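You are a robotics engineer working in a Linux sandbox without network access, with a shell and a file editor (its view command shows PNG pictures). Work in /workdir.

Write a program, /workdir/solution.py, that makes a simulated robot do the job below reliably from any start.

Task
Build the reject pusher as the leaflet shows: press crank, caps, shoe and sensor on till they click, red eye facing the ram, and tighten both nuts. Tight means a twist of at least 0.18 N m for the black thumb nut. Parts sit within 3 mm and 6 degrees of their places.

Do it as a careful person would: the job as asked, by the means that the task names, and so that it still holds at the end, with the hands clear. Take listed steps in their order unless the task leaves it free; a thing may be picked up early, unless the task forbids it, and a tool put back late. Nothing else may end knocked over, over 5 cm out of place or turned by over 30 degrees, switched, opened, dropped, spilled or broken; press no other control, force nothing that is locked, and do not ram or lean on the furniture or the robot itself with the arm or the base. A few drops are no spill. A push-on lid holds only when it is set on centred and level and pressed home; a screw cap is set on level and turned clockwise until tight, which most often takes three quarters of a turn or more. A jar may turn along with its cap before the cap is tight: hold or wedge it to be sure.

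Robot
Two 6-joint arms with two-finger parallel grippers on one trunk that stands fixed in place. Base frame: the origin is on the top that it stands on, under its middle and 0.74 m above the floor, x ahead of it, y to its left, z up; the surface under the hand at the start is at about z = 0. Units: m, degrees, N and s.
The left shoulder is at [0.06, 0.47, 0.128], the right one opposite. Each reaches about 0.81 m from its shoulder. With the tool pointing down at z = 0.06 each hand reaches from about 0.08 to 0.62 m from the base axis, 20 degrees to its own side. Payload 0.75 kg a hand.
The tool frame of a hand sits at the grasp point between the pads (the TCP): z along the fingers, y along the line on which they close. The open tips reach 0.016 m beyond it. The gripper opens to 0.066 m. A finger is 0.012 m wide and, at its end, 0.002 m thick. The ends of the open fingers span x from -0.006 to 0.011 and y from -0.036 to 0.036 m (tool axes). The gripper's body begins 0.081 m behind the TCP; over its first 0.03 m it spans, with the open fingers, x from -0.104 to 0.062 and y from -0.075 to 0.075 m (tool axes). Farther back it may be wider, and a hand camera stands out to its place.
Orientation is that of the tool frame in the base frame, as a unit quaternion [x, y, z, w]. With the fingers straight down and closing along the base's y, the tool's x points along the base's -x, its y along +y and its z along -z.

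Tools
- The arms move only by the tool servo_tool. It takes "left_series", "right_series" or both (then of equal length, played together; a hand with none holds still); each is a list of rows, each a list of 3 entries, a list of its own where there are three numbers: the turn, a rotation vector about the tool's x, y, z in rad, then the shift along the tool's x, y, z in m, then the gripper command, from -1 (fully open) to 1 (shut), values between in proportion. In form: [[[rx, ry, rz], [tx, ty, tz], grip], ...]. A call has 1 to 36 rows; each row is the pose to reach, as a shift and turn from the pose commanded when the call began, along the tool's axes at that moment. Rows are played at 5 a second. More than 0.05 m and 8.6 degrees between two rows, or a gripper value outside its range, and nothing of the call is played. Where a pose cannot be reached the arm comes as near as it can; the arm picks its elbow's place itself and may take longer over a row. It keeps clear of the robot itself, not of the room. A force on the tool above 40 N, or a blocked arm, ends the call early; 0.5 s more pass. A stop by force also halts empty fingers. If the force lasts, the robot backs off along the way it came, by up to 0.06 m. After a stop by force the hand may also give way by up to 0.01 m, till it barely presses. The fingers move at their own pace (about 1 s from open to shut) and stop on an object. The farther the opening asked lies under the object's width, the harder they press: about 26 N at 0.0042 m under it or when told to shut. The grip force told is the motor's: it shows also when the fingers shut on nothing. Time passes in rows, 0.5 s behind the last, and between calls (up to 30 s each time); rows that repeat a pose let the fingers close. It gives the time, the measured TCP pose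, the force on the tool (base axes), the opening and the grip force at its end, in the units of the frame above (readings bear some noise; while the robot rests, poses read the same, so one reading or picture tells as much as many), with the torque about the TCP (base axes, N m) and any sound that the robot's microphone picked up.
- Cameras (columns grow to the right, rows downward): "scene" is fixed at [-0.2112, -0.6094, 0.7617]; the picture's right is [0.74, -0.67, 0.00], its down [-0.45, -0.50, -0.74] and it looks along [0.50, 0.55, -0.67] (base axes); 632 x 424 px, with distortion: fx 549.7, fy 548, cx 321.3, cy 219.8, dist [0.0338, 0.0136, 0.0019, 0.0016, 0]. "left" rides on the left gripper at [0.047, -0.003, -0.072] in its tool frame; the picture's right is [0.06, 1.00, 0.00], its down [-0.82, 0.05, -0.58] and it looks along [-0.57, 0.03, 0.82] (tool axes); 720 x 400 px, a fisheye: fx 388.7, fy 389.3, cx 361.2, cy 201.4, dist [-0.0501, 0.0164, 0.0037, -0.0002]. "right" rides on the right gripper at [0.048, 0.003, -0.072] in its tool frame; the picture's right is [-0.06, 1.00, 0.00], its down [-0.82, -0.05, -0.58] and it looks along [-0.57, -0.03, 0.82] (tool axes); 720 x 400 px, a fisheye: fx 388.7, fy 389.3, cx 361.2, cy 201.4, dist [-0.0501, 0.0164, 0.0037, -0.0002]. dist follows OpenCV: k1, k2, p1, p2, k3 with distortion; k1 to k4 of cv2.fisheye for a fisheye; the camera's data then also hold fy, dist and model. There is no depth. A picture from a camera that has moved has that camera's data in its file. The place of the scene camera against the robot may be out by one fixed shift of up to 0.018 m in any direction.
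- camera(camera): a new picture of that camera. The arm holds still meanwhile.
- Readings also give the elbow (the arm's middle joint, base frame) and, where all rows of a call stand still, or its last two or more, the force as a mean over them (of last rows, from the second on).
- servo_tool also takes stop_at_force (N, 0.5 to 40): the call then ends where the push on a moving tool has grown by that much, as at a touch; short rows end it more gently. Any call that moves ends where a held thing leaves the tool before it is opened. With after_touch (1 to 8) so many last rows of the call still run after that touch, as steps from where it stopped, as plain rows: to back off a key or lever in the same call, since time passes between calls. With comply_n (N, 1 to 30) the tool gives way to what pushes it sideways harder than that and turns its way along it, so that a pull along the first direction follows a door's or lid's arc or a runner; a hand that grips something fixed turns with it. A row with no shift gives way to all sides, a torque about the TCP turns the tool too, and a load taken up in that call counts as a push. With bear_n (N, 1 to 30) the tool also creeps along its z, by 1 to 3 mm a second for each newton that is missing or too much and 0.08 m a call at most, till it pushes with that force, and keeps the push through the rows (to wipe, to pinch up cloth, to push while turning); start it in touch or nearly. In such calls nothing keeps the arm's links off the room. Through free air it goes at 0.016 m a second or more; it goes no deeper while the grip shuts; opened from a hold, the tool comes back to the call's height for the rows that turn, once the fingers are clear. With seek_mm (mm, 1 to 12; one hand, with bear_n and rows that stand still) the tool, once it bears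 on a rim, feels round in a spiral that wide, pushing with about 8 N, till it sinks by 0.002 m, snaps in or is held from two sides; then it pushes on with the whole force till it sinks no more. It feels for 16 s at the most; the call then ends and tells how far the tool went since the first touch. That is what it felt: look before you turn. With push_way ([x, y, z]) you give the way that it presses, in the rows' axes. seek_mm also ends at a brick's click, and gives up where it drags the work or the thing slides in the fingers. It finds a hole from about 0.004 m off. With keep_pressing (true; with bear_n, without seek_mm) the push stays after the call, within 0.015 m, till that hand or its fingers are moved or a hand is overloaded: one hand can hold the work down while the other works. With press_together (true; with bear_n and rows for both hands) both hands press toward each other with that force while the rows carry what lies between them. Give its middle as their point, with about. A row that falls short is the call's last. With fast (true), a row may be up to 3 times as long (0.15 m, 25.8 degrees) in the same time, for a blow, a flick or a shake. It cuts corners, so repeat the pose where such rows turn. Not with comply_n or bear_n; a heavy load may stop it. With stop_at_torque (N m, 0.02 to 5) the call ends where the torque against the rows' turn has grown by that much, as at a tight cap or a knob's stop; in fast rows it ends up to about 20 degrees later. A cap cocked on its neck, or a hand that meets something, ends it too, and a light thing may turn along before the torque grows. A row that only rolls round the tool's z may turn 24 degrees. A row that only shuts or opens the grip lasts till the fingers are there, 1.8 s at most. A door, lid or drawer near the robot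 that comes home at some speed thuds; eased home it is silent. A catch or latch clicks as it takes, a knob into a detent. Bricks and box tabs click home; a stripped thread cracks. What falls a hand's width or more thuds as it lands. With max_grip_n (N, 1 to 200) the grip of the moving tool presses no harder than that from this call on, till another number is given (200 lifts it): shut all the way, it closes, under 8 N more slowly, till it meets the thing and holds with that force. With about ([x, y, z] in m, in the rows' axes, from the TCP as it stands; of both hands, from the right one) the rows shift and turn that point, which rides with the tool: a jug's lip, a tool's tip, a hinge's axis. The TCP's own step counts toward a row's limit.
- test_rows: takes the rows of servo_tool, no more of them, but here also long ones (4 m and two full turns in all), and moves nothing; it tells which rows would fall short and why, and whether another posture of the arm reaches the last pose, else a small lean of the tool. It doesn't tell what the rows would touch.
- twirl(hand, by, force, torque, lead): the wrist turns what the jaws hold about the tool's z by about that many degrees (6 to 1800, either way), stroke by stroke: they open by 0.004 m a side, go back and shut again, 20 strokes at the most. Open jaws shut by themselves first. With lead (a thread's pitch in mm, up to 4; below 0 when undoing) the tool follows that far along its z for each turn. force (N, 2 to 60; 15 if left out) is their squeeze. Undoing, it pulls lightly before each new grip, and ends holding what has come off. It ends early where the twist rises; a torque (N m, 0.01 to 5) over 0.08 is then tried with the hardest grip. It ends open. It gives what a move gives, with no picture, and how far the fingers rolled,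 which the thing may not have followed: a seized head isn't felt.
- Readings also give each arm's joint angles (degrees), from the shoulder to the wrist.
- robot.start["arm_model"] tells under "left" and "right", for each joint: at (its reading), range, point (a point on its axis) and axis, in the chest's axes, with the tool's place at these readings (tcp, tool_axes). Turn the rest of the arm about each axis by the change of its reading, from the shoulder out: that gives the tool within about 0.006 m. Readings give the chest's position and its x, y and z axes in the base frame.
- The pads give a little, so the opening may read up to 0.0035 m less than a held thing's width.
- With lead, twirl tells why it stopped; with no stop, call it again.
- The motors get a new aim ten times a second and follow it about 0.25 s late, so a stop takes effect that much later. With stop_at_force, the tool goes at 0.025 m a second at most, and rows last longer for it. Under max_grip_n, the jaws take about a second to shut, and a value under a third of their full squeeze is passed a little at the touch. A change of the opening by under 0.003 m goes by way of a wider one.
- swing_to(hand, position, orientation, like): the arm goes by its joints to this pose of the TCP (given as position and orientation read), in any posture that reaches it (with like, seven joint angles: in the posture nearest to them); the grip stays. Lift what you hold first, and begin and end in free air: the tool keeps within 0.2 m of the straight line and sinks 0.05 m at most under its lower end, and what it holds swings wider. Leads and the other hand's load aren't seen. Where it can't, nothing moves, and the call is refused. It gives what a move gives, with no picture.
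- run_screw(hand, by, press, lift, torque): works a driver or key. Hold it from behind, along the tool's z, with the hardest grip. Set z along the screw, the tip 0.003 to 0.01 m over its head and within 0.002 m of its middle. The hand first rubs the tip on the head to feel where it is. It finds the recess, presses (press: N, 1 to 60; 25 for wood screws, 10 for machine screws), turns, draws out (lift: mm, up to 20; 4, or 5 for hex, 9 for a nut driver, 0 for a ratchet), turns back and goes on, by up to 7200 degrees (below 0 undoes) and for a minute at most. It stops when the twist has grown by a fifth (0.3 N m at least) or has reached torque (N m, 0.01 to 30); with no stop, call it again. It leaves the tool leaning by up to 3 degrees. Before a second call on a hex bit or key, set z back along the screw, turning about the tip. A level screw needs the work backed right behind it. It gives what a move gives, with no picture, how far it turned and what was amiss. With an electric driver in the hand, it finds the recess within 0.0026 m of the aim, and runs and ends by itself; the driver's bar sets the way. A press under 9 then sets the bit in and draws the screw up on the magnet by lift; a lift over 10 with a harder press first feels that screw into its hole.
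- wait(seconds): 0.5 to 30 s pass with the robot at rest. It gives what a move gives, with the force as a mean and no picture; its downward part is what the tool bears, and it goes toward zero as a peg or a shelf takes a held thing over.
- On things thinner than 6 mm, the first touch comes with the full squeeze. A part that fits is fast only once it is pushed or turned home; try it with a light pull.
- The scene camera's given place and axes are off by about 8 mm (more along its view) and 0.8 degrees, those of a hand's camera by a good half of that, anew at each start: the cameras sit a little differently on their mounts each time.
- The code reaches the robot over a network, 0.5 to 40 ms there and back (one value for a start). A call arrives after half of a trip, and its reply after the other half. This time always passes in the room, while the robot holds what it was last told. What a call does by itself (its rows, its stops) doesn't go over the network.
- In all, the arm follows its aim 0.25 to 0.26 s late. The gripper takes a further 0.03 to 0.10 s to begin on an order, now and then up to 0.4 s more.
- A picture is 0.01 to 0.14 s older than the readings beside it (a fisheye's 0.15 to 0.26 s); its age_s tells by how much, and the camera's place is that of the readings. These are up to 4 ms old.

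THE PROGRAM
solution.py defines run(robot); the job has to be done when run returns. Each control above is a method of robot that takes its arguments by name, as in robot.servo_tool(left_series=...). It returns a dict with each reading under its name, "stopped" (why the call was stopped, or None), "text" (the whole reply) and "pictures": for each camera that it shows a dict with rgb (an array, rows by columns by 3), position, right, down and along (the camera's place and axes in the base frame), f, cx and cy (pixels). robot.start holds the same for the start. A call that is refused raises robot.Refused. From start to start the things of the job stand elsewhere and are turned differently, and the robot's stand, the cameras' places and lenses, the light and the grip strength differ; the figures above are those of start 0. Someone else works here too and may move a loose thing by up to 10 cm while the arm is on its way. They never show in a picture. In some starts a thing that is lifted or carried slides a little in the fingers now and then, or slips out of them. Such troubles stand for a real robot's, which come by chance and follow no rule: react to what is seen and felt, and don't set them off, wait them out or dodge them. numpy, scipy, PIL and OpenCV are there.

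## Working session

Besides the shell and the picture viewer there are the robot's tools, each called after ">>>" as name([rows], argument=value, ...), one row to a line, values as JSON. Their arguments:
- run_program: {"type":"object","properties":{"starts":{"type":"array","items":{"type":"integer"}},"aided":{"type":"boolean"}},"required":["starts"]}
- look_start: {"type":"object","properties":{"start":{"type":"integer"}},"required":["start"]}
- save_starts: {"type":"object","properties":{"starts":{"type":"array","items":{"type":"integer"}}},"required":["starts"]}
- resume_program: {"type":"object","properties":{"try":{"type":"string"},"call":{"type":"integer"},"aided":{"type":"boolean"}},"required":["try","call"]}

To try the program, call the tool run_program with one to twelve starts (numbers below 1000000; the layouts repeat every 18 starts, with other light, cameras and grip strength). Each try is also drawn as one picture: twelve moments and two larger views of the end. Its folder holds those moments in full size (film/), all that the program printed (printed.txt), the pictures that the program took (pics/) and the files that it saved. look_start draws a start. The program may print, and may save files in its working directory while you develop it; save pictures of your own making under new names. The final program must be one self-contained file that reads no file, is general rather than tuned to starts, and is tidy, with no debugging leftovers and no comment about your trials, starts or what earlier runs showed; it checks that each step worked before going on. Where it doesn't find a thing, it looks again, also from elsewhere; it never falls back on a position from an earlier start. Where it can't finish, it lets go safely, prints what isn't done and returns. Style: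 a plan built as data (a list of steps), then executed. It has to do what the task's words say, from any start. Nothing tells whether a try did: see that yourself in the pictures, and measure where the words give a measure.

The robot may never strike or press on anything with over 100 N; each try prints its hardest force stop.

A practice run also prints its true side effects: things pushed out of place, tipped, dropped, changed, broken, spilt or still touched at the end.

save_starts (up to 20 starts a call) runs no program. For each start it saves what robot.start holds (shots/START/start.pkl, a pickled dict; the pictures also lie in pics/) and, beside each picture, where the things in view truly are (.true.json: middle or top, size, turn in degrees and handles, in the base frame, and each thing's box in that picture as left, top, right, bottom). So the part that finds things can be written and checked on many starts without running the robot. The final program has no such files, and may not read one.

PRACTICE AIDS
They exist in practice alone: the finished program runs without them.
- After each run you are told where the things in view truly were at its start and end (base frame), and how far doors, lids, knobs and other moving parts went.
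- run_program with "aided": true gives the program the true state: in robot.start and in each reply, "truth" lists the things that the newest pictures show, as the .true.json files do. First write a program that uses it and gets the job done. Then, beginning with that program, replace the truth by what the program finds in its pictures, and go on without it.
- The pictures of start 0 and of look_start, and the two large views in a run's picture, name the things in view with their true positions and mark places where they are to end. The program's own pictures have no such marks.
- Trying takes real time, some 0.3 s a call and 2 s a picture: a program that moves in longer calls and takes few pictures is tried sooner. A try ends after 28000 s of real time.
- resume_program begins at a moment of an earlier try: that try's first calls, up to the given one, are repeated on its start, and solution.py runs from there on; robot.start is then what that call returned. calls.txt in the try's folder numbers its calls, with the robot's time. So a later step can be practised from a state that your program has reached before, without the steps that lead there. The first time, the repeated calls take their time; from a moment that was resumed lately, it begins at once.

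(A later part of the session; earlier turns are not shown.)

```bash
cd /workdir && cat src/60_plan.py
```

```text
# ---------------------------------------------------------------- planning grips and paths

HALF_WIDTH = 0.59    # the hands stay within the robot's own width
CRUISE = 0.09        # fingertips and loads travel above this height
STEEPEST = 56 * DEG  # the most that a hand may tilt near the table


class Room:
    """The solids that a hand and its load have to keep clear of."""

    def __init__(self, solids):
        self.solids = [(shape, inverse(at), carry(at, shape.points)) for shape, at in solids]
        self.boxes = np.array([(points.min(0), points.max(0)) for _, _, points in self.solids]).reshape(-1, 2, 3)

    def gap(self, shape, at):
        """How near a solid comes to the others, the table or the sides; 0.02 at the most."""
        points = carry(at, shape.points)
        low, high = points.min(0) - 0.02, points.max(0) + 0.02
        least = min(0.02, points[:, 2].min(), HALF_WIDTH - np.abs(points[:, 1]).max())
        for k in np.flatnonzero(np.all((self.boxes[:, 0] < high) & (self.boxes[:, 1] > low), 1)):
            if least < 0:
                break
            other, into, edges = self.solids[k]
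            edges = edges[np.all((edges > low) & (edges < high), 1)]
            least = min(least, other.gap(carry(into, points)).min(),
                        shape.gap(carry(inverse(at), edges)).min(initial=1))
        return least

    def fits(self, tool, opening, margin):
        """Whether a hand has room; its bulky parts need more than its fingertips."""
        return all(self.gap(*solid) >= margin + more
                   for solid, more in zip(hand(tool, opening)[::-1], (7 * MM, 3 * MM, 0)))

    def free_spots(self):
        """Points of the bare table, and how much room there is around each."""
        spots = np.array(list(product(np.arange(0.06, 0.47, 0.025), np.arange(-0.45, 0.46, 0.025), [0])))
        room = np.min([shape.gap(carry(into, spots + 5 * MM * Z)) for shape, into, _ in self.solids], 0)
        return spots[room > 0.03], room[room > 0.03]


@dataclass
class Move:
    """How a part gets from where it lies to a target."""
    arm: Arm
    grip: Grip
    opening: float
    target: np.ndarray = None
    seat: np.ndarray = None  # the target in the base's frame, where it is the part's seat


def drawn_back(shape, grip, by):
    """The grip moved back along the fingers, till their tips are that far clear of the part around them."""
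    points = carry(inverse(grip.at), shape.points)
    return grip.at @ shift(Z * (points[np.abs(points[:, 0]) < 0.022, 2].min() - 0.016 - by))


def slant(tool):
    """The cost of a hand's tilt."""
    return (np.arccos(min(-tool[2, 2], 1)) / (25 * DEG)) ** 2 if -tool[2, 2] > np.cos(STEEPEST) else np.inf


def effort(arm, shape, grip, at):
    """How awkward it is to take or leave a part at a pose; infinite where the arm can't."""
    tool = at @ grip.at
    if slant(tool) == np.inf or (strain := arm.strain(tool)) == np.inf:
        return np.inf
    strains = strain, arm.strain(at @ drawn_back(shape, grip, 6 * MM)), arm.strain(shift(0.026 * Z) @ tool)
    return 0.5 * max(strains) + slant(tool)


def has_room(room, shape, grip, at, opening, margin):
    """Whether the hand can come in at that opening and close."""
    tools = [at @ grip.at, at @ drawn_back(shape, grip, -4 * MM), at @ drawn_back(shape, grip, 12 * MM)]
    return (all(room.fits(tool, opening, margin) for tool in tools)
            and all(room.fits(tools[0], gap, margin) for gap in (grip.width, (grip.width + opening) / 2)))


def ways_to_take(arms, room, part, at, shunned=()):
    """The moves that can pick a part up, as yet without targets, each with its cost; the cheapest first."""
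    found = []
    options = [(effort(arm, part.shape, grip, at) + grip.cost
                + sum(ramp(norm(untwist(inverse(grip.at) @ bad.at)), 0.7, 0) for bad in shunned), arm, grip)
               for arm, grip in product(arms, part.grips)]
    for cost, arm, grip in sorted(options, key=lambda option: option[0]):
        if cost == np.inf or len(found) >= 150:
            break
        for more, margin, price in ((20, 2.4, 0), (20, 0.6, 0.3), (10, 2.4, 0.5), (8, 0.6, 1.2)):
            opening = min(OPEN, grip.width + more * MM)
            if has_room(room, part.shape, grip, at, opening, margin * MM):
                found.append((cost + price, Move(arm, grip, opening)))
                break
    return sorted(found, key=lambda option: option[0])


def way_to_seat(takes, room, part, base):
    """The cheapest of the moves that can bring the part to its seat, if any can."""
    options = []
    for (cost, move), twin in product(takes, part.twins):
        if not move.grip.spare:
            seat = part.seat @ turn(Z * twin * DEG)
            looks_away = (seat @ move.grip.at)[:2, 0] @ -seat[:2, 3] / 0.25
            options.append((cost + looks_away + 1.5 * effort(move.arm, part.shape, move.grip, base @ seat), move, seat))
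    options = sorted((option for option in options if option[0] < np.inf), key=lambda option: option[0])
    for margin, (_, move, seat) in product((2 * MM, 0.6 * MM), options[:200]):
        if has_room(room, part.shape, move.grip, base @ seat, min(OPEN, move.grip.width + 7 * MM), margin):
            return Move(move.arm, move.grip, move.opening, base @ seat, seat)
    return None


def laying(part, grip, up):
    """The pose in which a grip can leave the part on a bare table to settle with that side up, if there is one."""
    back = -grip.at[:3, 2]
    up = max((carry(turn(Z * twin * DEG), up) for twin in part.twins), key=back.dot)
    tip = np.clip(between(up, back) - 30 * DEG, 0, part.topple)
    if between(up, back) - tip > STEEPEST:
        return None
    at = part.shape.laid(carry(turn(unit(swing(up, back)) * tip), up), 0, 0 * Z)
    return at if has_room(Room([]), part.shape, grip, at, min(OPEN, grip.width + 0.02), 0.3 * MM) else None


def way_to_spot(takes, room, part, up, taker, near):
    """A move that sets the part down with that side up, well in reach of the arm that takes it next."""
    spots, around = room.free_spots()
    reach = norm(spots[:, :2] - taker.shoulder[:2], axis=1)
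    prices = (25 * np.maximum(np.abs(reach - 0.39) - 0.08, 0) + 2 * norm(spots - near, axis=1)
              + 1.5 * ramp(around, part.shape.radius + 0.04, 0.03) + ramp(spots[:, 0], 0.14, 0.06))
    layings = [(cost, move, at) for cost, move in takes if (at := laying(part, move.grip, up)) is not None]
    layings.sort(key=lambda option: option[0] + slant(option[2] @ option[1].grip.at))
    options = []
    for (cost, move, at), yaw in product(layings[:12], ALL_ROUND[::2]):
        foot, at = move.arm.shoulder * [1, 1, 0], turn(Z * yaw * DEG) @ at
        radii = np.round(norm(spots - foot, axis=1) / 0.02) * 0.02
        for radius in set(radii[radii < 0.7]):
            total = cost + effort(move.arm, part.shape, move.grip, shift(foot + radius * X) @ at)
            options += [(total + prices[k], move, at, spots[k]) for k in np.flatnonzero(radii == radius)
                        if total < np.inf]
    sequels = [grip for grip in part.grips * bool(options)
               if up[2] > 0.99 or (at := laying(part, grip, Z)) is not None and slant(at @ grip.at) < 3.5]
    for _, move, at, spot in sorted(options, key=lambda option: option[0])[:2500]:
        target = shift(spot) @ turn(Z * heading(spot - move.arm.shoulder)) @ at

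        def works(arm, grip, most):
            return (effort(arm, part.shape, grip, target) < most
                    and has_room(room, part.shape, grip, target, min(OPEN, grip.width + 0.02), 0.3 * MM))

        if (room.gap(part.shape, shift(0.012 * Z) @ target) > 0.011 and works(move.arm, move.grip, np.inf)
                and any(works(taker, grip, 3.8) for grip in sequels)):
            return Move(move.arm, move.grip, move.opening, target)
    return None


def way_through(arm, room, goal):
    """Joint angles that take the hand and its load over everything to a pose."""
    def solids(joints):
        tool = arm.forward(joints)
        return hand(tool, arm.gap) + ([(arm.load[0], tool @ arm.load[1])] if arm.load else [])

    def gap(joints):
        return min(room.gap(*solid) for solid in solids(joints))

    def raised(joints, height):
        for _ in range(2):
            lowest = min(carry(at, shape.points)[:, 2].min() for shape, at in solids(joints))
            joints = arm.nearest(shift(Z * max(height - lowest, 0)) @ arm.forward(joints))
        return joints

    def is_clear(joints, needed):
        """Near either end of the way, no more room is asked than there is at that end."""
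        here = arm.forward(joints)[:3, 3]
        return gap(joints) >= min(needed, *[min(there, 0.7 * there) - 1 * MM + 0.2 * max(norm(here - point) - 0.05, 0)
                                            for there, point in ends])

    start, end = arm.joints + arm.offsets, arm.nearest(goal)
    ends = [(gap(joints), arm.forward(joints)[:3, 3]) for joints in (start, end)]
    home = arm.solve(arm.home)
    first, last = [np.r_[joints[0], home[1:5], joints[5]] for joints in (start, end)]
    at_home = [np.r_[home[:5], joints[5]] for joints in (start, end)]
    detours = [], [first], [last], [first, last], at_home, [first, *at_home], [*at_home, last]
    for needed, via, height in product((0.012, 0.004), detours, (CRUISE, 0.16, 0)):
        path = arm.sweep([start, raised(start, height), *via, raised(end, height), end])
        if all(is_clear(joints, needed) for joints in path):
            return path
    raise Setback(f'the {arm.side} arm has no free way')


def viewpoints(arm, room, point, distance, count):
    """Tool poses from which the camera sees a point from well apart, in an easy order."""
    aim = turn(-Y * 19 * DEG)[:3, 2]
    options = []
    for yaw, pitch, roll, farther in product(ALL_ROUND, (-15, 0, -30, 20), (0, -22, 22), (0, 0.05, 0.11)):
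        axes = turn(Z * yaw * DEG) @ turn(Y * pitch * DEG) @ turn(X * roll * DEG) @ DOWN
        tool = shift(point) @ axes @ shift(-arm.mount[:3, 3] - aim * (distance + farther))
        cost = 0.3 * arm.strain(tool) + abs(pitch + 15) / 60 + abs(roll) / 90 + farther * 10
        if cost < np.inf and tool[2, 3] > 0.075:
            options.append((cost, tool, axes[:3, :3] @ aim))
    chosen = []
    while options and len(chosen) < count:
        options.sort(key=lambda option: -option[0] - sum(4 * ramp(option[2] @ ray, 0.72, 1) for _, _, ray in chosen))
        while options:
            option = options.pop()
            eye = (option[1] @ arm.mount)[:3, 3]
            if room.fits(option[1], OPEN, 0.012) and not any(
                    shape.hides(carry(into, eye), carry(into, [point + 0.03 * unit(eye - point)]))
                    for shape, into, _ in room.solids):
                chosen.append(option)
                break
    tools = sorted((tool for _, tool, _ in chosen), key=lambda tool: arm.solve(tool)[5])
    return tools[::-1] if arm.joints[5] > 0 else tools
```

```bash
cd /workdir && cat src/70_bench.py src/80_work.py src/90_plan.py
```

```text
# ---------------------------------------------------------------- knowing the bench

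# Where the left hand looks round from (x, y), and its headings there; the right one mirrors it.
LOOKOUTS = {(0.34, 0.39): (-60, 15), (0.28, 0.20): (100, 60, 15, -30, -85, -140, -175, -210), (0.18, 0.15): (-195, -50)}


@dataclass(eq=False)
class Loose:
    """Where a loose part was last seen."""
    shape: Shape
    at: np.ndarray


class Bench:
    """The arms, and what they have seen of the things on the table."""

    def __init__(self, robot):
        self.arms = [Arm(robot, 'left'), Arm(robot, 'right')]
        self.stand = [(MAST, pose())] + [(ARM_FOOT, shift(arm.shoulder * [1, 1, 0])) for arm in self.arms]
        self.leaflet, self.boards, self.base = [], [], None
        self.loose, self.mistaken = [], []
        self.mounted = ()     # the names of the parts that sit in their places
        self.threaded = None  # the nut that is on its stud but not yet tight
        self.stale = True     # whether the table has to be looked over
        self.surveys = 0

    def assembly(self):
        if self.base is None:
            return []
        parts = [PARTS[name] for name in self.mounted] + [self.threaded] * bool(self.threaded)
        return [(BASE, self.base), (MOTOR, self.base)] + [(part.shape, self.base @ part.seat) for part in parts]

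    def things(self, but=None):
        return self.assembly() + [(item.shape, item.at) for item in self.loose if item is not but]

    def room(self, but=None):
        return Room(self.stand + self.leaflet + self.boards + self.things(but))

    def nearest_arm(self, point):
        return min(self.arms, key=lambda arm: norm(point - arm.shoulder))

    def park(self, arm):
        if norm(arm.tool[:3, 3] - arm.home[:3, 3]) > 0.06:
            arm.follow(way_through(arm, self.room(), arm.home))

    def go(self, arm, goal):
        """Takes a hand to a pose, with the other one out of its way."""
        self.park(self.arms[arm is self.arms[0]])
        arm.follow(way_through(arm, self.room(), goal))

    def shoot(self, arm, tool):
        """A picture from a pose, with its arm and that arm's joint readings."""
        self.go(arm, tool)
        view = arm.look()
        view.block(arm.carried)
        return arm, arm.joints, view

    def look_round(self):
        """Pictures of the whole table, from other places than the time before."""
        height, aside = ((0.25, 0), (0.22, -20), (0.27, 15))[self.surveys % 3]
        self.surveys += 1
        return [self.shoot(arm, shift([x, y * arm.sign, height]) @ turn(Z * (yaw + aside) * arm.sign * DEG) @ DOWN)
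                for arm in self.arms for (x, y), yaws in LOOKOUTS.items() for yaw in yaws]

    def look_at(self, arm, point, distance, count):
        return [self.shoot(arm, tool) for tool in viewpoints(arm, self.room(), point, distance, count)]

    def calibrate(self, shots):
        """Finds the joint offsets and the base's pose with which all pictures of the base agree."""
        sights = []
        for arm, joints, view in shots:
            if share_shown(BASE, self.base, view) > 0.45 and (found := sight_base(BASE, self.base, view)).score > 0.42:
                spread = np.linalg.inv(found.firmness / 9 + leeway(9, 50)) + np.linalg.inv(leeway(0.15, 0.5))
                weights = np.linalg.cholesky(np.linalg.inv(spread)).T
                sights.append((arm, joints, arm.mount @ inverse(view.place) @ found.at, weights))
        if any(sum(sight[0] is arm for sight in sights) < 2 for arm in self.arms):
            raise Setback('the base was seen too seldom')

        def unpack(values):
            return dict(zip(self.arms, values[3:].reshape(2, 6))), self.base @ twist([0, 0, *values[:3], 0])

        def misses(values):
            offsets, base = unpack(values)
            return np.concatenate([values[3:] / (3 * DEG)] + [
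                weights @ untwist(inverse(base) @ arm.forward(joints + offsets[arm]) @ seen)
                for arm, joints, seen, weights in sights])

        start = np.r_[0, 0, 0, self.arms[0].offsets, self.arms[1].offsets]
        offsets, self.base = unpack(least_squares(misses, start, loss='soft_l1', x_scale=0.03, ftol=1e-5).x)
        for arm, joints, view in shots:
            arm.offsets = offsets[arm]
            view.place = arm.forward(joints + arm.offsets) @ arm.mount

    def search(self, shape, views, count):
        """The likeliest poses of so many things of a shape: on the table, or else on the base."""
        over_base = self.base[:2, 3] + [[-0.16], [0.16]]
        found, chosen = [], []
        for area, floor in ((TABLE, 0.004), (over_base, 0.02), (over_base, 0.05)):
            for rests, spot in product(([Z], shape.rests), spots(shape, views, count + 3, area=area, floor=floor)):
                result = identify(shape, spot[:3, 3], views, 12, self.things(), heading(spot[:3, 0]), rests)
                middle = carry(result.at, shape.middle)
                result.score *= 0.6 ** sum(item.shape is shape and norm(carry(item.at, shape.middle) - middle) < 0.02
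                                           for item in self.mistaken)
                found.append((result.score, middle, result.at))
                chosen = []
                for score, middle, at in sorted(found, key=lambda item: -item[0]):
                    if score > 0.25 and all(norm(middle - other) > 1.3 * shape.radius for _, other, _ in chosen):
                        chosen.append((score, middle, at))
                weakest = chosen[count - 1][0] if len(chosen) >= count else 0
                if weakest > 0.62:
                    break
            if weakest > 0.5:
                break
        return [at for _, _, at in chosen[:count]]

    def take_stock(self, views):
        """Finds the boards and the parts that still lie loose."""
        for view in views:
            view.block(self.stand + self.leaflet + self.assembly()[2:])
        self.loose = []
        self.boards = [(BOARD, on_table(at)) for at in self.search(BOARD, views, 2)]
        wanted = Counter(part.shape for part in PARTS.values())
        wanted -= Counter(shape for shape, _ in self.assembly() + self.arms[0].carried + self.arms[1].carried)
        for shape, count in wanted.items():
            self.loose += [Loose(shape, at) for at in self.search(shape, views, count)]

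    def survey(self, calibrate=False):
        shots = self.look_round()
        self.base = find_base(built(self.mounted), [view for *_, view in shots])
        if calibrate:
            self.calibrate(shots)
        self.leaflet = [find_leaflet([view for *_, view in shots])]
        for arm in self.arms[::-1]:
            shots += self.look_at(arm, carry(self.base, 0.035 * Z), 0.2, 4)
        if calibrate:
            self.calibrate(shots)
        self.take_stock([view for *_, view in shots])
        self.stale = False

    def inspect(self, item):
        """Looks at a loose part from near by, to learn just how it and its neighbours lie."""
        shape = item.shape
        middle = carry(item.at, shape.middle)
        foot = np.r_[middle[:2], max(carry(item.at, shape.points)[:, 2].min(), 0)]
        arm = self.nearest_arm(middle)
        views = [view for *_, view in self.look_at(arm, middle, 0.135 + 0.6 * shape.radius, 3)]
        near = [(other, at) for other, at in self.things(item) if norm(at[:3, 3] - middle) < other.radius + 0.12]
        found = identify(shape, foot, views, 30, near, heading(item.at[:3, 0]))
        if found.score < 0.4:
            self.mistaken.append(item)
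            raise Lost('it is not where it was seen')
        item.at = found.at
        for other in self.loose:
            if other is not item and norm(other.at[:3, 3] - middle) < other.shape.radius + 0.08:
                found = fit(other.shape, other.at, views, leeway(1, 3), 16, [(shape, item.at)])
                if found.score > 0.5 and found.share > 0.3:
                    other.at = found.at

    def sight_load(self, arm):
        """Takes a picture, and mends the pose of what the hand holds."""
        view = arm.look()
        for shape, at in arm.carried:
            slid = leeway([0.5, 2.5, 0.5], [1.2, 0.5, 1.2], arm.load[1])
            found = refit(shape, at, view, leeway(0.25, 0.5), 24, if_moved=slid)
            if found.score < 0.2:
                raise Setback('it cannot be made out in the hand')
            arm.load = shape, inverse(arm.tool) @ found.at
        return view

    def mend_base(self, view, in_the_way):
        found = refit(built(self.mounted), self.base, view, leeway(0.3, 3), 45, in_the_way + [(MOTOR, self.base)])
        if found.score < 0.36:
            raise Lost('the base is not where it was seen')
        self.base = found.at

    def sight(self, arm):
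        """Takes a picture, and mends the poses of the load and the base."""
        view = self.sight_load(arm)
        self.mend_base(view, arm.carried)

    def measure(self, arm, part):
        """Looks from two sides at a part on or just over its seat. Gives its fit in the base's frame."""
        point = carry(self.base @ part.seat, part.shape.middle)
        views = [view for *_, view in self.look_at(arm, point, 0.14 + 0.6 * part.shape.radius, 2)]
        for view in views:
            self.mend_base(view, [(part.shape, self.base @ part.seat)])
            view.place = inverse(self.base) @ view.place
        guesses = [shift(Z * height) @ part.seat @ turn(Z * yaw * DEG)
                   for height in np.arange(0, part.entry, 4 * MM) for yaw in {0, 180} - set(part.twins[1:])]
        return max((fit(part.shape, at, views, leeway(1, 3), 12, [(built(self.mounted), pose())]) for at in guesses),
                   key=lambda found: found.score * (1 + marked(part.shape, found.at, views)))


# ---------------------------------------------------------------- handling parts

PECKS = [0 * Z] + [carry(turn(Z * angle * DEG), radius * MM * X)
                   for radius, angles in ((0, (0,)), (1.2, (0, 180, 90, 270)), (2.2, (45, 225, 135, 315)))
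                   for angle in angles]
FREE_RUN = 5.4 * 360 * DEG  # a nut spins freely for somewhat more than this
TIGHT = 0.32                # N m; well over what is asked, as the reading is rough
TWIST_RATE = 0.025 / DEG    # N m per radian by which the twist of a seated nut grows at most


def pick_up(bench, item, move):
    arm, grip, shape, at = move.arm, move.grip, item.shape, item.at
    bench.go(arm, at @ drawn_back(shape, grip, 0.025))
    for span in (36, 14):
        found = refit(shape, at, arm.look(), leeway([0.05, 0.05, 1], [3, 3, 0.15], at), span, bench.things(item))
        if found.score < 0.25 or norm(found.at[:3, 3] - item.at[:3, 3]) > 0.015:
            raise Setback('it has moved')
        at = found.at
        if abs(arm.gap - move.opening) > 1.5 * MM:
            arm.set_fingers(move.opening)
        arm.settle(at @ drawn_back(shape, grip, 6 * MM), 1.2 * MM)
    if not arm.settle(at @ grip.at, 0.7 * MM):
        raise Setback('the fingers did not get round it')
    held = inverse(arm.tool) @ at
    arm.set_fingers(0)
    if not -4.5 * MM < arm.gap - grip.width < 2.5 * MM:
        raise Setback('the fingers missed it')
    pinched = held @ grip.at @ shift(PAD)
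    arm.load = shape, shift(-Y * pinched[1, 3]) @ turned(held, swing(pinched[:3, 1], Y), pinched[:3, 3])
    bench.loose.remove(item)
    arm.glide(shift(0.024 * Z) @ arm.tool)
    bench.sight_load(arm)


def let_go(arm, opening):
    """Opens the fingers and draws them back from what they held."""
    shape, held = arm.load
    points = carry(held, shape.points)
    arm.set_fingers(opening)
    arm.load = None
    arm.glide(arm.tool @ shift(Z * (points[:, 2].min(where=np.abs(points[:, 0]) < 0.022, initial=0) - 0.034)))


def set_down(bench, arm, target):
    shape, held = arm.load
    tool = target @ inverse(held)
    bench.go(arm, shift(0.022 * Z) @ tool)
    arm.settle(shift(6 * MM * Z) @ tool, 2 * MM)
    arm.lower(shift(-4 * MM * Z) @ tool)
    bench.loose.append(Loose(shape, level(target, carry(target, shape.middle))))
    let_go(arm, arm.gap + 0.02)
    arm.set_fingers(OPEN)


def fetch(bench, part, tried):
    """Gets the part into a hand that can mount it, by way of a better spot where need be.

    Grips tried before are shunned, and those used now are added to them.
    """
    goal, shunned = (bench.base @ part.seat)[:3, 3], tuple(tried)
    items = [item for item in bench.loose if item.shape is part.shape]
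    if not items:
        raise Lost('it was not found')
    item = min(items, key=lambda item: norm(item.at[:3, 3] - goal))
    for _ in range(4):
        bench.inspect(item)
        room = bench.room(but=item)
        takes = ways_to_take(bench.arms, room, part, item.at, shunned)
        move = way_to_seat(takes, room, part, bench.base)
        for up in [up for up in part.shape.rests if up[2] > 0.99 or abs(up[2]) < 0.01]:
            move = move or way_to_spot(takes, room, part, up, bench.nearest_arm(goal), item.at[:3, 3])
        if move is None:
            raise Lost('no hand can get at it')
        tried.append(move.grip)
        pick_up(bench, item, move)
        if move.seat is not None:
            return move
        set_down(bench, move.arm, move.target)
        item = bench.loose[-1]
    raise Setback('it could not be set upright within reach')


def over(bench, move, offset):
    """The tool's pose that holds the part at an offset from its seat."""
    return bench.base @ shift(offset) @ move.seat @ inverse(move.arm.load[1])


def line_up(bench, part, move, height):
    """Brings the held part to a height over its seat, till a new picture changes nothing."""
    arm = move.arm
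    for _ in range(4):
        goal, holes = over(bench, move, height * Z), carry(arm.load[1], np.array(part.holes) * MM)
        arm.settle(goal, 0.6 * MM, holes)
        bench.sight(arm)
        if np.abs(carry(over(bench, move, height * Z), holes) - carry(goal, holes))[:, :2].max() < 0.5 * MM:
            break


def put_on(bench, part, move):
    """Lines the held part up over its seat by sight and lowers it, feeling for the way in."""
    arm = move.arm
    bench.go(arm, over(bench, move, max(CRUISE - part.seat[2, 3], part.entry + 0.02) * Z))
    bench.sight(arm)
    for aside in PECKS:
        line_up(bench, part, move, part.entry + 5 * MM)
        arm.settle(over(bench, move, aside + (part.entry + 2 * MM) * Z), 0.5 * MM,
                   carry(arm.load[1], np.array(part.holes) * MM))
        arm.lower(over(bench, move, aside - 2 * MM * Z))
        depth = (over(bench, move, part.entry * Z) - arm.tool)[2, 3]
        if arm.clicked or depth > (1.4 if part.turns else 4) * MM:
            return
        arm.glide(shift(4 * MM * Z) @ arm.tool, free=False)
    raise Setback('it would not go on')


def confirm(bench, part, arm):
    """Lifts the empty hand off a part on its seat, and makes sure by sight that the part sits there."""
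    arm.glide(shift(0.025 * Z) @ arm.tool)
    arm.set_fingers(OPEN)
    found = bench.measure(arm, part)
    if found.score < 0.33:
        raise Lost('it does not show in its place')
    miss = untwist(inverse(part.seat) @ found.at)
    if norm(miss[3:5]) > part.play or miss[5] > 2.7 * MM or norm(miss[:2 if len(part.twins) > 2 else 3]) > 5 * DEG:
        if part is not bench.threaded:
            bench.loose.append(Loose(part.shape, bench.base @ found.at))
        raise Setback('it does not sit right')


def roll_range(bench, arm, opening):
    """Between which angles the last joint can turn the hand where it is."""
    room, joints = Room(bench.stand + bench.leaflet), arm.joints + arm.offsets
    barred = [angle for angle in np.arange(-165, 166, 5) * DEG
              if not room.fits(arm.forward(np.r_[joints[:5], angle]), opening, 6 * MM)]
    return (max([angle for angle in barred if angle < joints[5]], default=-165 * DEG) + 5 * DEG,
            min([angle for angle in barred if angle >= joints[5]], default=165 * DEG) - 5 * DEG)


def screw_down(bench, part, arm, free_run):
    """Turns a nut on its stud stroke by stroke: fast through its free run, then step by step till it is tight."""
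    def hold(angle, lift=0.0):
        upright = bench.base @ part.seat @ shift((18.5 * MM + lift) * Z) @ DOWN
        return arm.forward(np.r_[arm.solve(upright)[:5], angle])

    opening = 36 * MM
    arm.set_fingers(opening)
    arm.load = None
    if not free_run:
        bench.go(arm, max((hold(angle * DEG, 0.03) for angle in range(-150, 151, 50)),
                          key=lambda tool: bench.room().gap(PALM, tool)))
    first, last = roll_range(bench, arm, opening)
    for _ in range(int(12 * 360 * DEG / max(last - first, 90 * DEG))):
        arm.roll(first - arm.command[5])
        bench.mend_base(arm.look(), bench.assembly()[-1:])
        if not arm.settle(hold(first), 0.8 * MM, [0 * Z]):
            raise Setback('the fingers did not get round it')
        friction = min(abs(arm.reading('torque')[2]), 0.1)
        arm.set_fingers(0)
        if arm.gap < 20 * MM:
            bench.threaded = None
            raise Lost('it fell off its stud')
        if free_run > 0:
            arm.push(3)
            arm.roll(min(free_run, last - first), stop_at_torque=0.25)
            free_run -= last - first
        while free_run <= 0 and arm.command[5] < last - 10 * DEG and arm.gap > 22 * MM:
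            missing = TIGHT + friction - arm.reading('torque')[2]
            arm.roll(np.clip(missing / TWIST_RATE, 4 * DEG, 13 * DEG))
            if arm.reading('torque')[2] > TIGHT + friction:
                arm.set_fingers(opening)
                return
        arm.set_fingers(opening)
    raise Setback('it did not get tight')


def free_hands(bench):
    """Draws the hands back to their homes after a setback."""
    for arm in sorted(bench.arms, key=lambda arm: arm.tool[2, 3]):
        if arm.load:
            arm.set_fingers(0)
            if arm.gap < 4 * MM:
                arm.load, bench.stale = None, True
        elif arm.grip == 1:
            arm.set_fingers(arm.gap + 0.01)
        if arm.tool[2, 3] < 0.12:
            arm.glide(shift(0.03 * Z) @ arm.tool if arm.load else arm.tool @ shift(-0.03 * Z), free=False)
        bench.park(arm)
        arm.reset(arm.home)
        if not arm.load:
            arm.set_fingers(OPEN)


def unload(bench):
    """Sets down what the hands still hold."""
    for arm in [arm for arm in bench.arms if arm.load]:
        shape, held = arm.load
        part = next(part for part in PARTS.values() if part.shape is shape)
        takes = [(0, Move(arm, Grip(inverse(held) @ shift(-3 * MM * Z), arm.gap, 0, True, 0), OPEN))]
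        moves = (way_to_spot(takes, bench.room(), part, up, arm, arm.tool[:3, 3]) for up in shape.rests)
        if not (move := next(filter(None, moves), None)):
            raise Lost('there is no spot to set it down')
        set_down(bench, arm, move.target)


# ---------------------------------------------------------------- the steps

def get_ready(bench, _part, _tried):
    for arm in bench.arms:
        arm.find_camera()
        arm.reset(arm.home)
    bench.survey(calibrate=True)


def press_on(bench, part, tried):
    move = fetch(bench, part, tried)
    arm = move.arm
    put_on(bench, part, move)
    for force in (12, 18, 18, 24):
        if not arm.clicked:
            arm.push(force)
    if not arm.clicked:
        raise Setback('it did not click')
    let_go(arm, arm.gap + 8 * MM)
    confirm(bench, part, arm)
    if not arm.clicked:
        bench.loose.append(Loose(part.shape, bench.base @ part.seat))
        raise Setback('it popped loose')


def lay_on(bench, part, tried):
    move = fetch(bench, part, tried)
    put_on(bench, part, move)
    let_go(move.arm, move.arm.gap + 8 * MM)
    confirm(bench, part, move.arm)


def lay_in(bench, part, tried):
    """Lays a part in a slot, and shifts it along that to its place."""
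    move = fetch(bench, part, tried)
    put_on(bench, part, move)
    line_up(bench, part, move, 1 * MM)
    let_go(move.arm, move.arm.gap + 8 * MM)
    confirm(bench, part, move.arm)


def screw_on(bench, part, tried):
    if part is bench.threaded:
        arm, free_run = bench.nearest_arm((bench.base @ part.seat)[:3, 3]), 0
    else:
        move = fetch(bench, part, tried)
        put_on(bench, part, move)
        arm, free_run, bench.threaded = move.arm, FREE_RUN, part
    screw_down(bench, part, arm, free_run)
    confirm(bench, part, arm)
    bench.threaded = None


PLAN = [
    (get_ready, 'survey'),
    (press_on, 'sensor'),
    (press_on, 'crank'),
    (lay_in, 'ram'),
    (lay_on, 'bridge'),
    (screw_on, 'first nut'),
    (screw_on, 'second nut'),
    (lay_on, 'link'),
    (press_on, 'crank cap'),
    (press_on, 'ram cap'),
    (press_on, 'shoe'),
]
TRIES = 6


def attempt(robot, bench, action, name):
    """Does a step, again after each setback. Tells whether it got done."""
    part, tried = PARTS.get(name), []
    for count in range(TRIES):
        try:
            if count:
                free_hands(bench)
            if part and bench.stale:
                bench.survey()
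            unload(bench)
            action(bench, part, tried)
        except (Setback, robot.Refused) as setback:
            print(f'{name}: {setback}')
            bench.stale |= isinstance(setback, Lost)
        else:
            bench.mounted += (name,) if part else ()
            return True
    return False


def stand_clear(robot, bench, troubled):
    """Leaves both hands empty and away from the work."""
    for count in range(3):
        try:
            if troubled or count:
                free_hands(bench)
            unload(bench)
            for arm in bench.arms:
                bench.park(arm)
            return
        except (Setback, robot.Refused) as setback:
            print(f'standing clear: {setback}')


def run(robot):
    bench, steps = Bench(robot), list(PLAN)
    while steps and attempt(robot, bench, *steps[0]):
        steps.pop(0)
    stand_clear(robot, bench, troubled=bool(steps))
    if steps:
        print('Not done:', ', '.join(name for _, name in steps))
```

```bash
cd /workdir && cat src/40_view.py src/45_find.py
```

```text
# ---------------------------------------------------------------- pictures

HUES = {'pink': 350, 'green': 88, 'blue': 217, 'purple': 266, 'wood': 38}


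def likeness(rgb, paint):
    """How much the colours look like a paint; a step of 1 is a plain border."""
    red, green, blue = rgb[..., 0], rgb[..., 1], rgb[..., 2]
    top = np.maximum(np.maximum(red, green), blue) + 12
    if paint in HUES:
        a, b = (red - (green + blue) / 2) / top, (green - blue) * 0.866 / top
        c, s = float(np.cos(HUES[paint] * DEG)), float(np.sin(HUES[paint] * DEG))
        return np.clip((a * c + b * s - 1.3 * np.abs(b * c - a * s)) * 3, 0, 2)
    if paint == 'yellow':
        return np.clip((np.minimum(red, green) - blue - 0.7 * np.abs(0.9 * red - green)) / top * 4 - 0.8,
                       -0.8, 2)
    if paint == 'grey':
        return 3 * (np.minimum(np.minimum(red, green), blue) + 12) / top
    light = np.log(red + green + blue + 30) * 3
    return light if paint == 'white' else -light


class View:
    """A picture with its lens, the camera's pose, and the pixels that the fingers block."""

    def __init__(self, picture, place, gains=1.0):
        self.rgb = cv2.GaussianBlur(picture['rgb'], (0, 0), 0.8)
        self.gains = np.float32(gains)
        self.size = np.array(self.rgb.shape[1::-1])
        self.focal = np.array([picture['f'], picture['fy']])
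        self.centre = np.array([picture['cx'], picture['cy']])
        self.lens = picture['dist']
        self.place = place
        self.blocked = np.zeros(self.rgb.shape[:2], bool)

    def bend(self, angle):
        k, square = self.lens, angle * angle
        return angle * (1 + square * (k[0] + square * (k[1] + square * (k[2] + square * k[3]))))

    def pixels(self, points):
        """Where points of the camera's frame show."""
        off = np.hypot(points[..., 0], points[..., 1]) + 1e-12
        scale = self.bend(np.minimum(np.arctan2(off, points[..., 2]), 1.6)) / off
        return points[..., :2] * scale[..., None] * self.focal + self.centre

    def rays(self, pixels):
        """The directions of pixels in the camera's frame."""
        flat = (np.asarray(pixels, float) - self.centre) / self.focal
        bent = norm(flat, axis=-1, keepdims=True) + 1e-12
        angles = np.linspace(0, 1.6, 400)
        angle = np.interp(bent, self.bend(angles), angles)
        return np.concatenate([flat / bent * np.sin(angle), np.cos(angle)], -1)

    def project(self, points):
        return self.pixels(carry(inverse(self.place), points))

    def ground(self, pixels, height):
        """Where the rays of pixels come down to a height."""
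        rays = self.rays(pixels) @ self.place[:3, :3].T
        return self.place[:3, 3] + rays * (height - self.place[2, 3]) / np.minimum(rays[..., 2:], -0.02)

    def block(self, solids):
        """Leaves out the pixels that these solids cover."""
        coarse = np.dstack(np.meshgrid(*[np.arange(1.5, size, 4) for size in self.size]))
        ends = carry(self.place, self.rays(coarse.reshape(-1, 2)))
        covered = np.zeros(len(ends), bool)
        for shape, at in solids:
            covered |= shape.hides(carry(inverse(at), self.place[:3, 3]), carry(inverse(at), ends))
        covered = cv2.resize(covered.reshape(coarse.shape[:2]).astype(np.float32), self.size)
        self.blocked |= cv2.dilate(covered, np.ones((7, 7))) > 0.4

    def shows(self, pixels, margin=3):
        inside = np.all((pixels >= margin) & (pixels < self.size - 1 - margin), -1)
        at = np.clip(np.rint(pixels).astype(int), 0, self.size - 1)
        return inside & ~self.blocked[at[..., 1], at[..., 0]]

    def colours(self, pixels):
        return sample(self.rgb, pixels) * self.gains


@lru_cache(maxsize=8)
def slopes(view, paint):
    """The way in which the likeness to a paint rises at each pixel; plain borders all count alike."""
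    like = cv2.GaussianBlur(likeness(view.rgb * view.gains, paint), (0, 0), 1.0)
    slope = np.dstack(np.gradient(like)[::-1])
    slope *= ~view.blocked[..., None] / (norm(slope, axis=2, keepdims=True) + 0.12)
    return np.pad(cv2.GaussianBlur(slope, (0, 0), 1.2)[1:-1, 1:-1], ((1, 1), (1, 1), (0, 0)))


def sample(image, pixels):
    if not len(pixels):
        return np.zeros(pixels.shape[:2] + image.shape[2:], np.float32)
    return cv2.remap(image, pixels.astype(np.float32), None, cv2.INTER_LINEAR,
                     borderMode=cv2.BORDER_REPLICATE)


# ---------------------------------------------------------------- fitting models to pictures

class Trace:
    """The edge points of a shape at a pose that one view should show."""

    def __init__(self, shape, at, view, others=()):
        self.view, self.lens_from_world = view, inverse(view.place)
        seen_as = self.lens_from_world @ at
        eye = inverse(seen_as)[:3, 3]
        toward = unit(eye - shape.points)
        first, second = np.sum(toward * shape.first, 1), np.sum(toward * shape.second, 1)
        outline = (first > 0) != (second > 0)
        crease = ~shape.rounded & (np.minimum(first, second) > 0.12)
        chosen = np.flatnonzero((outline | crease) & (shape.paints != 'mirror'))
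        chosen = chosen[~shape.hides(eye, shape.points[chosen])]
        self.whole = len(chosen)
        chosen = chosen[view.shows(view.pixels(carry(seen_as, shape.points[chosen])))]
        for other, other_at in others:
            into = inverse(other_at) @ at
            chosen = chosen[~other.hides(carry(into, eye), carry(into, shape.points[chosen]))]
        self.chosen, self.paints = chosen, shape.paints[chosen]
        self.outline, self.rims = outline[chosen], shape.rims[chosen]
        self.glancing = (~shape.rounded & (np.maximum(first, second) < 0.33))[chosen]  # such faces lose their colour
        corner = shape.first[chosen] + shape.second[chosen]
        grazed = unit(np.cross(toward[chosen], shape.ways[chosen]))
        grazed = np.where(self.outline[:, None], grazed * np.sign(np.sum(grazed * corner, 1))[:, None], unit(corner))
        self.points = shape.points[chosen] + shape.bevels[chosen, None] * (grazed - corner)
        self.pixels = view.pixels(carry(seen_as, self.points))

        def image_of(ways):
            return view.pixels(carry(seen_as, self.points + 0.1 * MM * ways[chosen])) - self.pixels

        self.along = unit(image_of(shape.ways))
        self.out = self.along[:, ::-1] * [1, -1]
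        inward = self.outline & (np.sum(self.out * image_of(shape.first + shape.second), 1) < 0)
        self.out[inward] *= -1

    def search(self, reach):
        """Finds up to four borders across each point: their offsets and their strengths."""
        steps = np.arange(-reach - 3, reach + 4)
        line = self.pixels[:, None] + steps[:, None] * self.out[:, None]
        colours = sum(self.view.colours(line + side * self.along[:, None]) for side in (-1.5, 0, 1.5)) / 3
        slope = norm(colours[:, 2:] - colours[:, :-2], axis=2)
        before, here, after = slope[:, 1:-3], slope[:, 2:-2], slope[:, 3:-1]
        strength = here ** 2 / (here ** 2 + (7 + 0.04 * colours[:, 3:-3].mean(2)) ** 2)
        for paint in set(self.paints) - {'steel'}:
            rows = self.paints == paint
            like = likeness(colours[rows], paint)
            inner, outer = (like[:, :-6] + like[:, 1:-5]) / 2, (like[:, 6:] + like[:, 5:-1]) / 2
            if paint in HUES or paint == 'yellow':
                border = np.maximum(ramp(inner - outer, 0.05, 0.4) * ramp(inner, 0.1, 0.4),
                                    0.5 * self.glancing[rows, None])
                fold = ramp(np.minimum(inner, outer), 0.15, 0.5)
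            else:
                border = np.maximum(ramp(inner - outer, 0, 0.3), 0.25)
                fold = ramp(np.abs(inner - outer), 4, 1.5)
            darker = ramp((colours[rows, 1:-5] - colours[rows, 5:-1]).sum(2), 0, 20)
            strength[rows] *= np.where(self.rims[rows, None], darker,
                                       np.where(self.outline[rows, None], border, 0.7 * fold))
        strength *= (here >= before) & (here > after)
        exact = steps[3:-3] + np.clip((before - after) / np.minimum(2 * (before + after - 2 * here), -1e-6), -.5, .5)
        best = np.argsort(-strength, 1)[:, :4]
        self.offsets = np.take_along_axis(exact, best, 1)
        self.strengths = np.take_along_axis(strength, best, 1)
        return self

    def compare(self, at, width):
        """For the shape at another pose: each point's miss (pixels), weight and Jacobian."""
        seen_as = self.lens_from_world @ at
        probes = carry(seen_as, self.points[:, None] + np.vstack([np.zeros(3), np.eye(3) * 1e-5]))
        across = np.sum((self.view.pixels(probes) - self.pixels[:, None]) * self.out[:, None], 2)
        pull = (across[:, 1:] - across[:, :1]) / 1e-5
        misses = self.offsets - across[:, :1]
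        weights = self.strengths / (1 + (misses / width) ** 2) ** 2
        rows, best = np.arange(len(pull)), weights.argmax(1)
        return misses[rows, best], weights[rows, best], np.c_[np.cross(self.points, pull), pull]


@dataclass
class Fit:
    at: np.ndarray
    score: float = 0.0      # how well the edges in view were met, 0 to 1
    share: float = 0.0      # the share of the edges that was in view
    count: int = 0
    firmness: np.ndarray = field(default_factory=lambda: np.zeros((6, 6)))


def leeway(angle, length, at=pose()):
    """The firmness of a belief in a pose that may be out by these degrees and mm.

    Each is one value, or three along the outer frame's axes.
    """
    axes = block_diag(at[:3, :3], at[:3, :3])
    return axes.T / np.r_[np.ones(3) * angle * DEG, np.ones(3) * length * MM] ** 2 @ axes


def fit(shape, start, views, firmness, reach=8, others=(), belief=None):
    """The pose near start at which the shape's edges meet those of the views best.

    All views but the last may be shifted a little, as the arm's readings are not exact,
    and an outline that blur has swollen all round is not taken for a nearer one.
    """
    at, belief = start, start if belief is None else belief
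    nudges = np.zeros((len(views), 3))
    holds = np.repeat([1 / (0.4 * MM) ** 2] * (len(views) - 1) + [1 / (0.001 * MM) ** 2], 3)
    for span in [reach] + [r for r in (12, 6) if r < reach * 0.8] + [3]:
        traces = [Trace(shape, at @ shift(nudge), view, others).search(span) for view, nudge in zip(views, nudges)]
        count = sum(len(trace.points) for trace in traces)
        if count < 8:
            return Fit(start)
        for width in np.geomspace(span * 0.7, max(1.2, span * 0.2), 4):
            miss, weight, rate = zip(*[t.compare(at @ shift(nudge), width) for t, nudge in zip(traces, nudges)])
            miss, weight = np.concatenate(miss), np.concatenate(weight)
            rate = np.c_[np.vstack(rate), block_diag(*[rows[:, 3:] for rows in rate]),
                         np.concatenate([trace.outline for trace in traces])]
            pulled = rate.T * weight / max(1, width * 0.6) ** 2
            step = np.linalg.solve(
                pulled @ rate + block_diag(firmness, np.diag(holds), 2),
                pulled @ miss + np.r_[firmness @ untwist(inverse(at) @ belief), -holds * nudges.ravel(), 0])
            at, nudges = at @ twist(step[:6]), nudges + step[6:-1].reshape(-1, 3)
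    worth = np.concatenate([np.where(trace.outline | trace.rims, 1, 0.4) for trace in traces])
    return Fit(at, float(np.minimum(weight, worth).sum() / worth.sum()),
               count / sum(trace.whole for trace in traces), count, (pulled @ rate)[:6, :6])


def slide(shape, guess, view, span, others=()):
    """Slides the outline of a guessed pose over the picture. Gives how well it sits at best, and where."""
    trace = Trace(shape, guess, view, others)
    usable = np.flatnonzero(trace.outline & (trace.paints != 'steel'))
    usable = usable[::len(usable) // 120 + 1]
    if len(usable) < 6:
        return 0.0, guess
    steps = np.arange(-span, span + 1, 2 if span < 20 else 3)
    moves = np.dstack(np.meshgrid(steps, steps)).reshape(-1, 2)
    total = np.zeros(len(moves))
    for paint in set(trace.paints[usable]):
        rows = usable[trace.paints[usable] == paint]
        met = sample(slopes(view, paint), trace.pixels[rows] + moves[:, None])
        total += np.sum(np.maximum(-np.einsum('mpk,pk->mp', met, trace.out[rows]), 0) ** 2, 1)
    middle, eye = trace.pixels[usable].mean(0), view.place[:3, 3]
    rays = view.rays([middle, middle + moves[total.argmax()]]) @ view.place[:3, :3].T
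    distance = np.median(norm(carry(guess, trace.points) - eye, axis=1))
    return (total.max() / (len(usable) + 20),
            shift((rays[1] - rays[0]) * distance / 2) @ turned(guess, swing(*rays) / 2, eye))


def hunt(shape, guesses, view, span, firmness, others=(), belief=None):
    """The best fit that begins within span pixels of one of the guessed poses."""
    found = sorted((slide(shape, guess, view, span, others) for guess in guesses), key=lambda item: -item[0])
    return max((fit(shape, at, [view], firmness, 8, others, belief) for _, at in found[:3]),
               key=lambda result: result.score)


def refit(shape, at, view, firmness, span, others=(), if_moved=None):
    """Mends a trusted pose, unless the picture shows plainly that the thing has moved."""
    near = fit(shape, at, [view], firmness, 8, others)
    moved = hunt(shape, [at], view, span, firmness if if_moved is None else if_moved, others, at)
    return moved if moved.score > near.score + 0.05 + 4 / (moved.count + 1) else near


def marked(shape, at, views):
    """How surely the shape's marks show where this pose puts them, 0 to 1; a half if none is in view."""
    total, weight = 0.15, 0.3
    for view, mark in product(views, shape.marks):
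        face = at @ shift(np.array(mark.centre) * MM) @ turn(swing(Z, mark.normal))
        facing = unit(view.place[:3, 3] - face[:3, 3]) @ at[:3, :3] @ mark.normal
        pixels = view.project(carry(face, [ring(circle(0, 0, radius * MM, 12), 0) for radius in mark.radii]))
        if facing > 0.3 and view.shows(pixels).all():
            inner, outer = np.log(np.median(view.colours(pixels), 1) + 10)
            total, weight = total + facing * ramp(norm(inner - outer), 0.2, 0.5), weight + facing
    return total / weight


# ---------------------------------------------------------------- finding things on the table

TABLE = np.array([[-0.07, -0.56], [0.62, 0.58]])


def spots(shape, views, count, slop=3 * MM, area=TABLE, floor=4 * MM):
    """The upright poses at which the views together show the shape's upper outline best."""
    prism = shape.prisms[0]
    cell = max(2.5 * MM, slop / 3)
    grid = np.dstack(np.meshgrid(*[np.arange(*span, cell) for span in area.T], indexing='ij'))
    grid = np.dstack([grid, np.full(grid.shape[:2], floor + min(prism.high - 2, 18) * MM)]).astype(np.float32)
    ways = circle(0, 0, 1, 12).astype(np.float32)
    met, seen = np.zeros((*grid.shape[:2], len(ways)), np.float32), np.full(grid.shape[:2], 0.5, np.float32)
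    spread = cv2.getStructuringElement(cv2.MORPH_ELLIPSE, (2 * round(slop / cell) + 1,) * 2)
    for view in views:
        pixels = view.project(grid)
        shown = view.shows(pixels) * ramp(norm(grid - view.place[:3, 3], axis=2), 0.7, 0.45).astype(np.float32)
        slope = np.dstack(np.gradient(likeness(view.colours(pixels), prism.paint)))
        slope /= norm(slope, axis=2, keepdims=True) + 0.1
        met += cv2.dilate(np.maximum(-slope @ ways.T - 0.15, 0) * shown[..., None], spread)
        seen += shown
    met = cv2.GaussianBlur(met / seen[..., None], (0, 0), slop / cell / 2)
    met = np.tanh((met - 0.5 * met.mean(2, keepdims=True)) / 0.2)
    rim = np.flatnonzero((shape.owners == 0) & (np.abs(shape.ways[:, 2]) < 0.5) & ~shape.rims)
    rim = rim[::len(rim) // 48 + 1]
    pad = int(shape.radius / cell) + 2
    rows, columns = seen.shape
    met = np.pad(met.transpose(2, 0, 1), ((0, 0), (pad, pad), (pad, pad)))
    best, yaws, found = np.full(seen.shape, -np.inf), np.zeros(seen.shape), []
    for yaw in np.linspace(0, 2 * np.pi, int(np.clip(shape.radius / MM * 1.2, 16, 90)), endpoint=False):
        cells = np.rint(carry(turn(Z * yaw), shape.points[rim])[:, :2] / cell).astype(int) + pad
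        facings = (carry(turn(Z * yaw), shape.first[rim])[:, :2] @ ways.T).argmax(1)
        score = sum(met[way, row:row + rows, column:column + columns] for (row, column), way in zip(cells, facings))
        best, yaws = np.maximum(best, score), np.where(score > best, yaw, yaws)
    for _ in range(count):
        peak = np.unravel_index(best.argmax(), best.shape)
        found.append(shift([*grid[peak][:2], floor]) @ turn(Z * yaws[peak]))
        best[norm(grid - grid[peak], axis=2) < shape.radius + 4 * MM] = -np.inf
    return found


def on_table(at):
    return shift(at[:3, 3] * [1, 1, 0]) @ turn(Z * heading(at[:3, 0]))


def share_shown(shape, at, view):
    return view.shows(view.project(carry(at, shape.points[::10]))).mean()


def sight_base(shape, at, view):
    """The base in a view whose own place may be out by some centimetres."""
    guesses = [shift(Z * height * MM) @ turned(at, Z * angle * DEG)
               for angle, height in product(range(-10, 11, 5), (-12, 0, 12))]
    return hunt(shape, guesses, view, 60, leeway(5, 20))


def find_base(shape, views):
    best = Fit(None, 0.35)
    for spot, angle in product(spots(BASE, views, 3, 15 * MM), (0, np.pi)):
        at = turned(spot, Z * angle)
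        views = sorted(views, key=lambda view: norm(view.place[:3, 3] - at[:3, 3]) - share_shown(BASE, at, view))
        for view in views[:3]:
            found = sight_base(shape, at, view)
            if found.share > 0.5 and found.score > best.score:
                best = found
    if best.at is None:
        raise Lost('the base was not found')
    return on_table(best.at)


def crossings(first, second, pixels, other_pixels):
    """Where the rays of matched pixels of two views meet, for those that do."""
    a, b = first.rays(pixels) @ first.place[:3, :3].T, second.rays(other_pixels) @ second.place[:3, :3].T
    apart, across = second.place[:3, 3] - first.place[:3, 3], np.cross(a, b)
    depth = np.sum(np.cross(apart, b) * across, 1) / (np.sum(across ** 2, 1) + 1e-12)
    meet = (np.abs(unit(across) @ apart) < 2 * MM) & (norm(across, axis=1) > 0.12)
    return (first.place[:3, 3] + a * depth[:, None])[meet]


def find_leaflet(views):
    """The leaning leaflet as a solid, from points of its print that several views share."""
    sift, features, points = cv2.SIFT_create(contrastThreshold=0.015, sigma=1.2), [], [np.zeros((0, 3))]
    for view in views:
        if view.place[0, 2] > 0:
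            keys, looks = sift.detectAndCompute(view.rgb, (~view.blocked).astype(np.uint8))
            if len(keys) > 10:
                features.append((view, np.array([key.pt for key in keys]), looks))
    for (first, pixels, looks), (second, other_pixels, other_looks) in combinations(features, 2):
        pairs = np.array([(a.queryIdx, a.trainIdx) for a, b in cv2.BFMatcher().knnMatch(looks, other_looks, k=2)
                          if a.distance < 0.75 * b.distance], int).reshape(-1, 2)
        points.append(crossings(first, second, pixels[pairs[:, 0]], other_pixels[pairs[:, 1]]))
    points = np.vstack(points)
    points = points[(points[:, 2] > 0.02) & (points[:, 0] > 0.3) & (norm(points, axis=1) < 0.8)]
    high = points[:, 2] > 0.07
    if high.sum() < 20:
        raise Lost('the leaflet was not found')
    faces = []
    for yaw in np.arange(-45, 46) * DEG:
        ahead, aside, height = carry(turn(-Z * yaw), points).T
        foot = ahead - height * np.tan(27 * DEG)
        middle = np.median(foot[high])
        faces.append((aside[np.abs(foot - middle) < 4 * MM], middle, yaw))
    aside, ahead, yaw = max(faces, key=lambda face: len(face[0]))
    right, left = np.sort(aside)[[1, -2]]
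    unseen = max(0.4 - (left - right), 0)
    return leaflet(436 + unseen / MM), turn(Z * yaw) @ shift([ahead, (left + right) / 2, 0])


def triangulate(shape, guess, views, span, others):
    """Shifts a guessed pose to where its outline sits best in all views. Gives how well, and the pose."""
    middle = carry(guess, shape.middle)
    scores, poses = zip(*[slide(shape, guess, view, span, others) for view in views])
    moves = np.array([carry(at, shape.middle) - middle for at in poses])
    rays = unit(middle + moves - [view.place[:3, 3] for view in views])
    across = np.eye(3) - rays[:, :, None] * rays[:, None]
    move = np.linalg.solve(np.einsum('v,vij->ij', scores, across) + 0.002 * np.eye(3),
                           np.einsum('v,vij,vj->i', scores, across, moves))
    misses = norm(np.einsum('vij,vj->vi', across, moves - move), axis=1)
    return np.mean(scores / (1 + (misses / (6 * MM)) ** 2)), shift(move) @ guess


def level(at, about):
    """The pose with its most upright axis set truly upright."""
    axis = at[:3, np.abs(at[2, :3]).argmax()]
    return turned(at, swing(axis * np.sign(axis[2]), Z), about)


def identify(shape, foot, views, span, others=(), yaw=0.0, rests=None):
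    """How the shape lies near a point, as the three nearest views of that point show it."""
    views = [view for view in views if view.shows(view.project(foot + ring(circle(0, 0, 0.004, 4), 0.006))).all()]
    views = sorted(views, key=lambda view: -norm(view.place[:3, 3] - foot))[-3:]
    others = [(other, at) for other, at in others if other.gap(carry(inverse(at), [foot])) < shape.radius + 0.07]
    if not views:
        return Fit(shift(foot))

    def rated(result):
        upright = ramp(result.at[2, 2], 0.8, 0.95)
        sunk = ramp(carry(result.at, shape.points)[:, 2].min(), -6 * MM, -14 * MM)
        core = carry(result.at, 0.6 * shape.points[::20] + 0.4 * shape.middle)
        inside = ramp(sum(np.mean(other.gap(carry(inverse(at), core)) < 0) for other, at in others), 0.05, 0.4)
        result.score *= ((0.7 + 0.6 * marked(shape, result.at, views)) * (0.9 + 0.1 * upright)
                         * (1 - 0.5 * max(sunk, inside)))
        return result

    found = []
    for up in rests or shape.rests:
        tries = [triangulate(shape, shape.laid(up, yaw + angle, foot), views, span, others)
                 for angle in np.arange(0, 360, 15 if shape.radius < 0.045 else 10) * DEG]
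        found += sorted((rated(Fit(at, score)) for score, at in tries), key=lambda result: -result.score)[:3]
    found = sorted(found, key=lambda result: -result.score)[:8]
    best = max((rated(fit(shape, guess.at, views, leeway(8, 8), 8, others)) for guess in found),
               key=lambda result: result.score)
    flat = level(best.at, carry(best.at, shape.middle))
    flat = rated(fit(shape, flat, views, leeway([0.02, 0.02, 8], 8, flat), 6, others))
    return flat if flat.score > best.score - 0.02 else best
```

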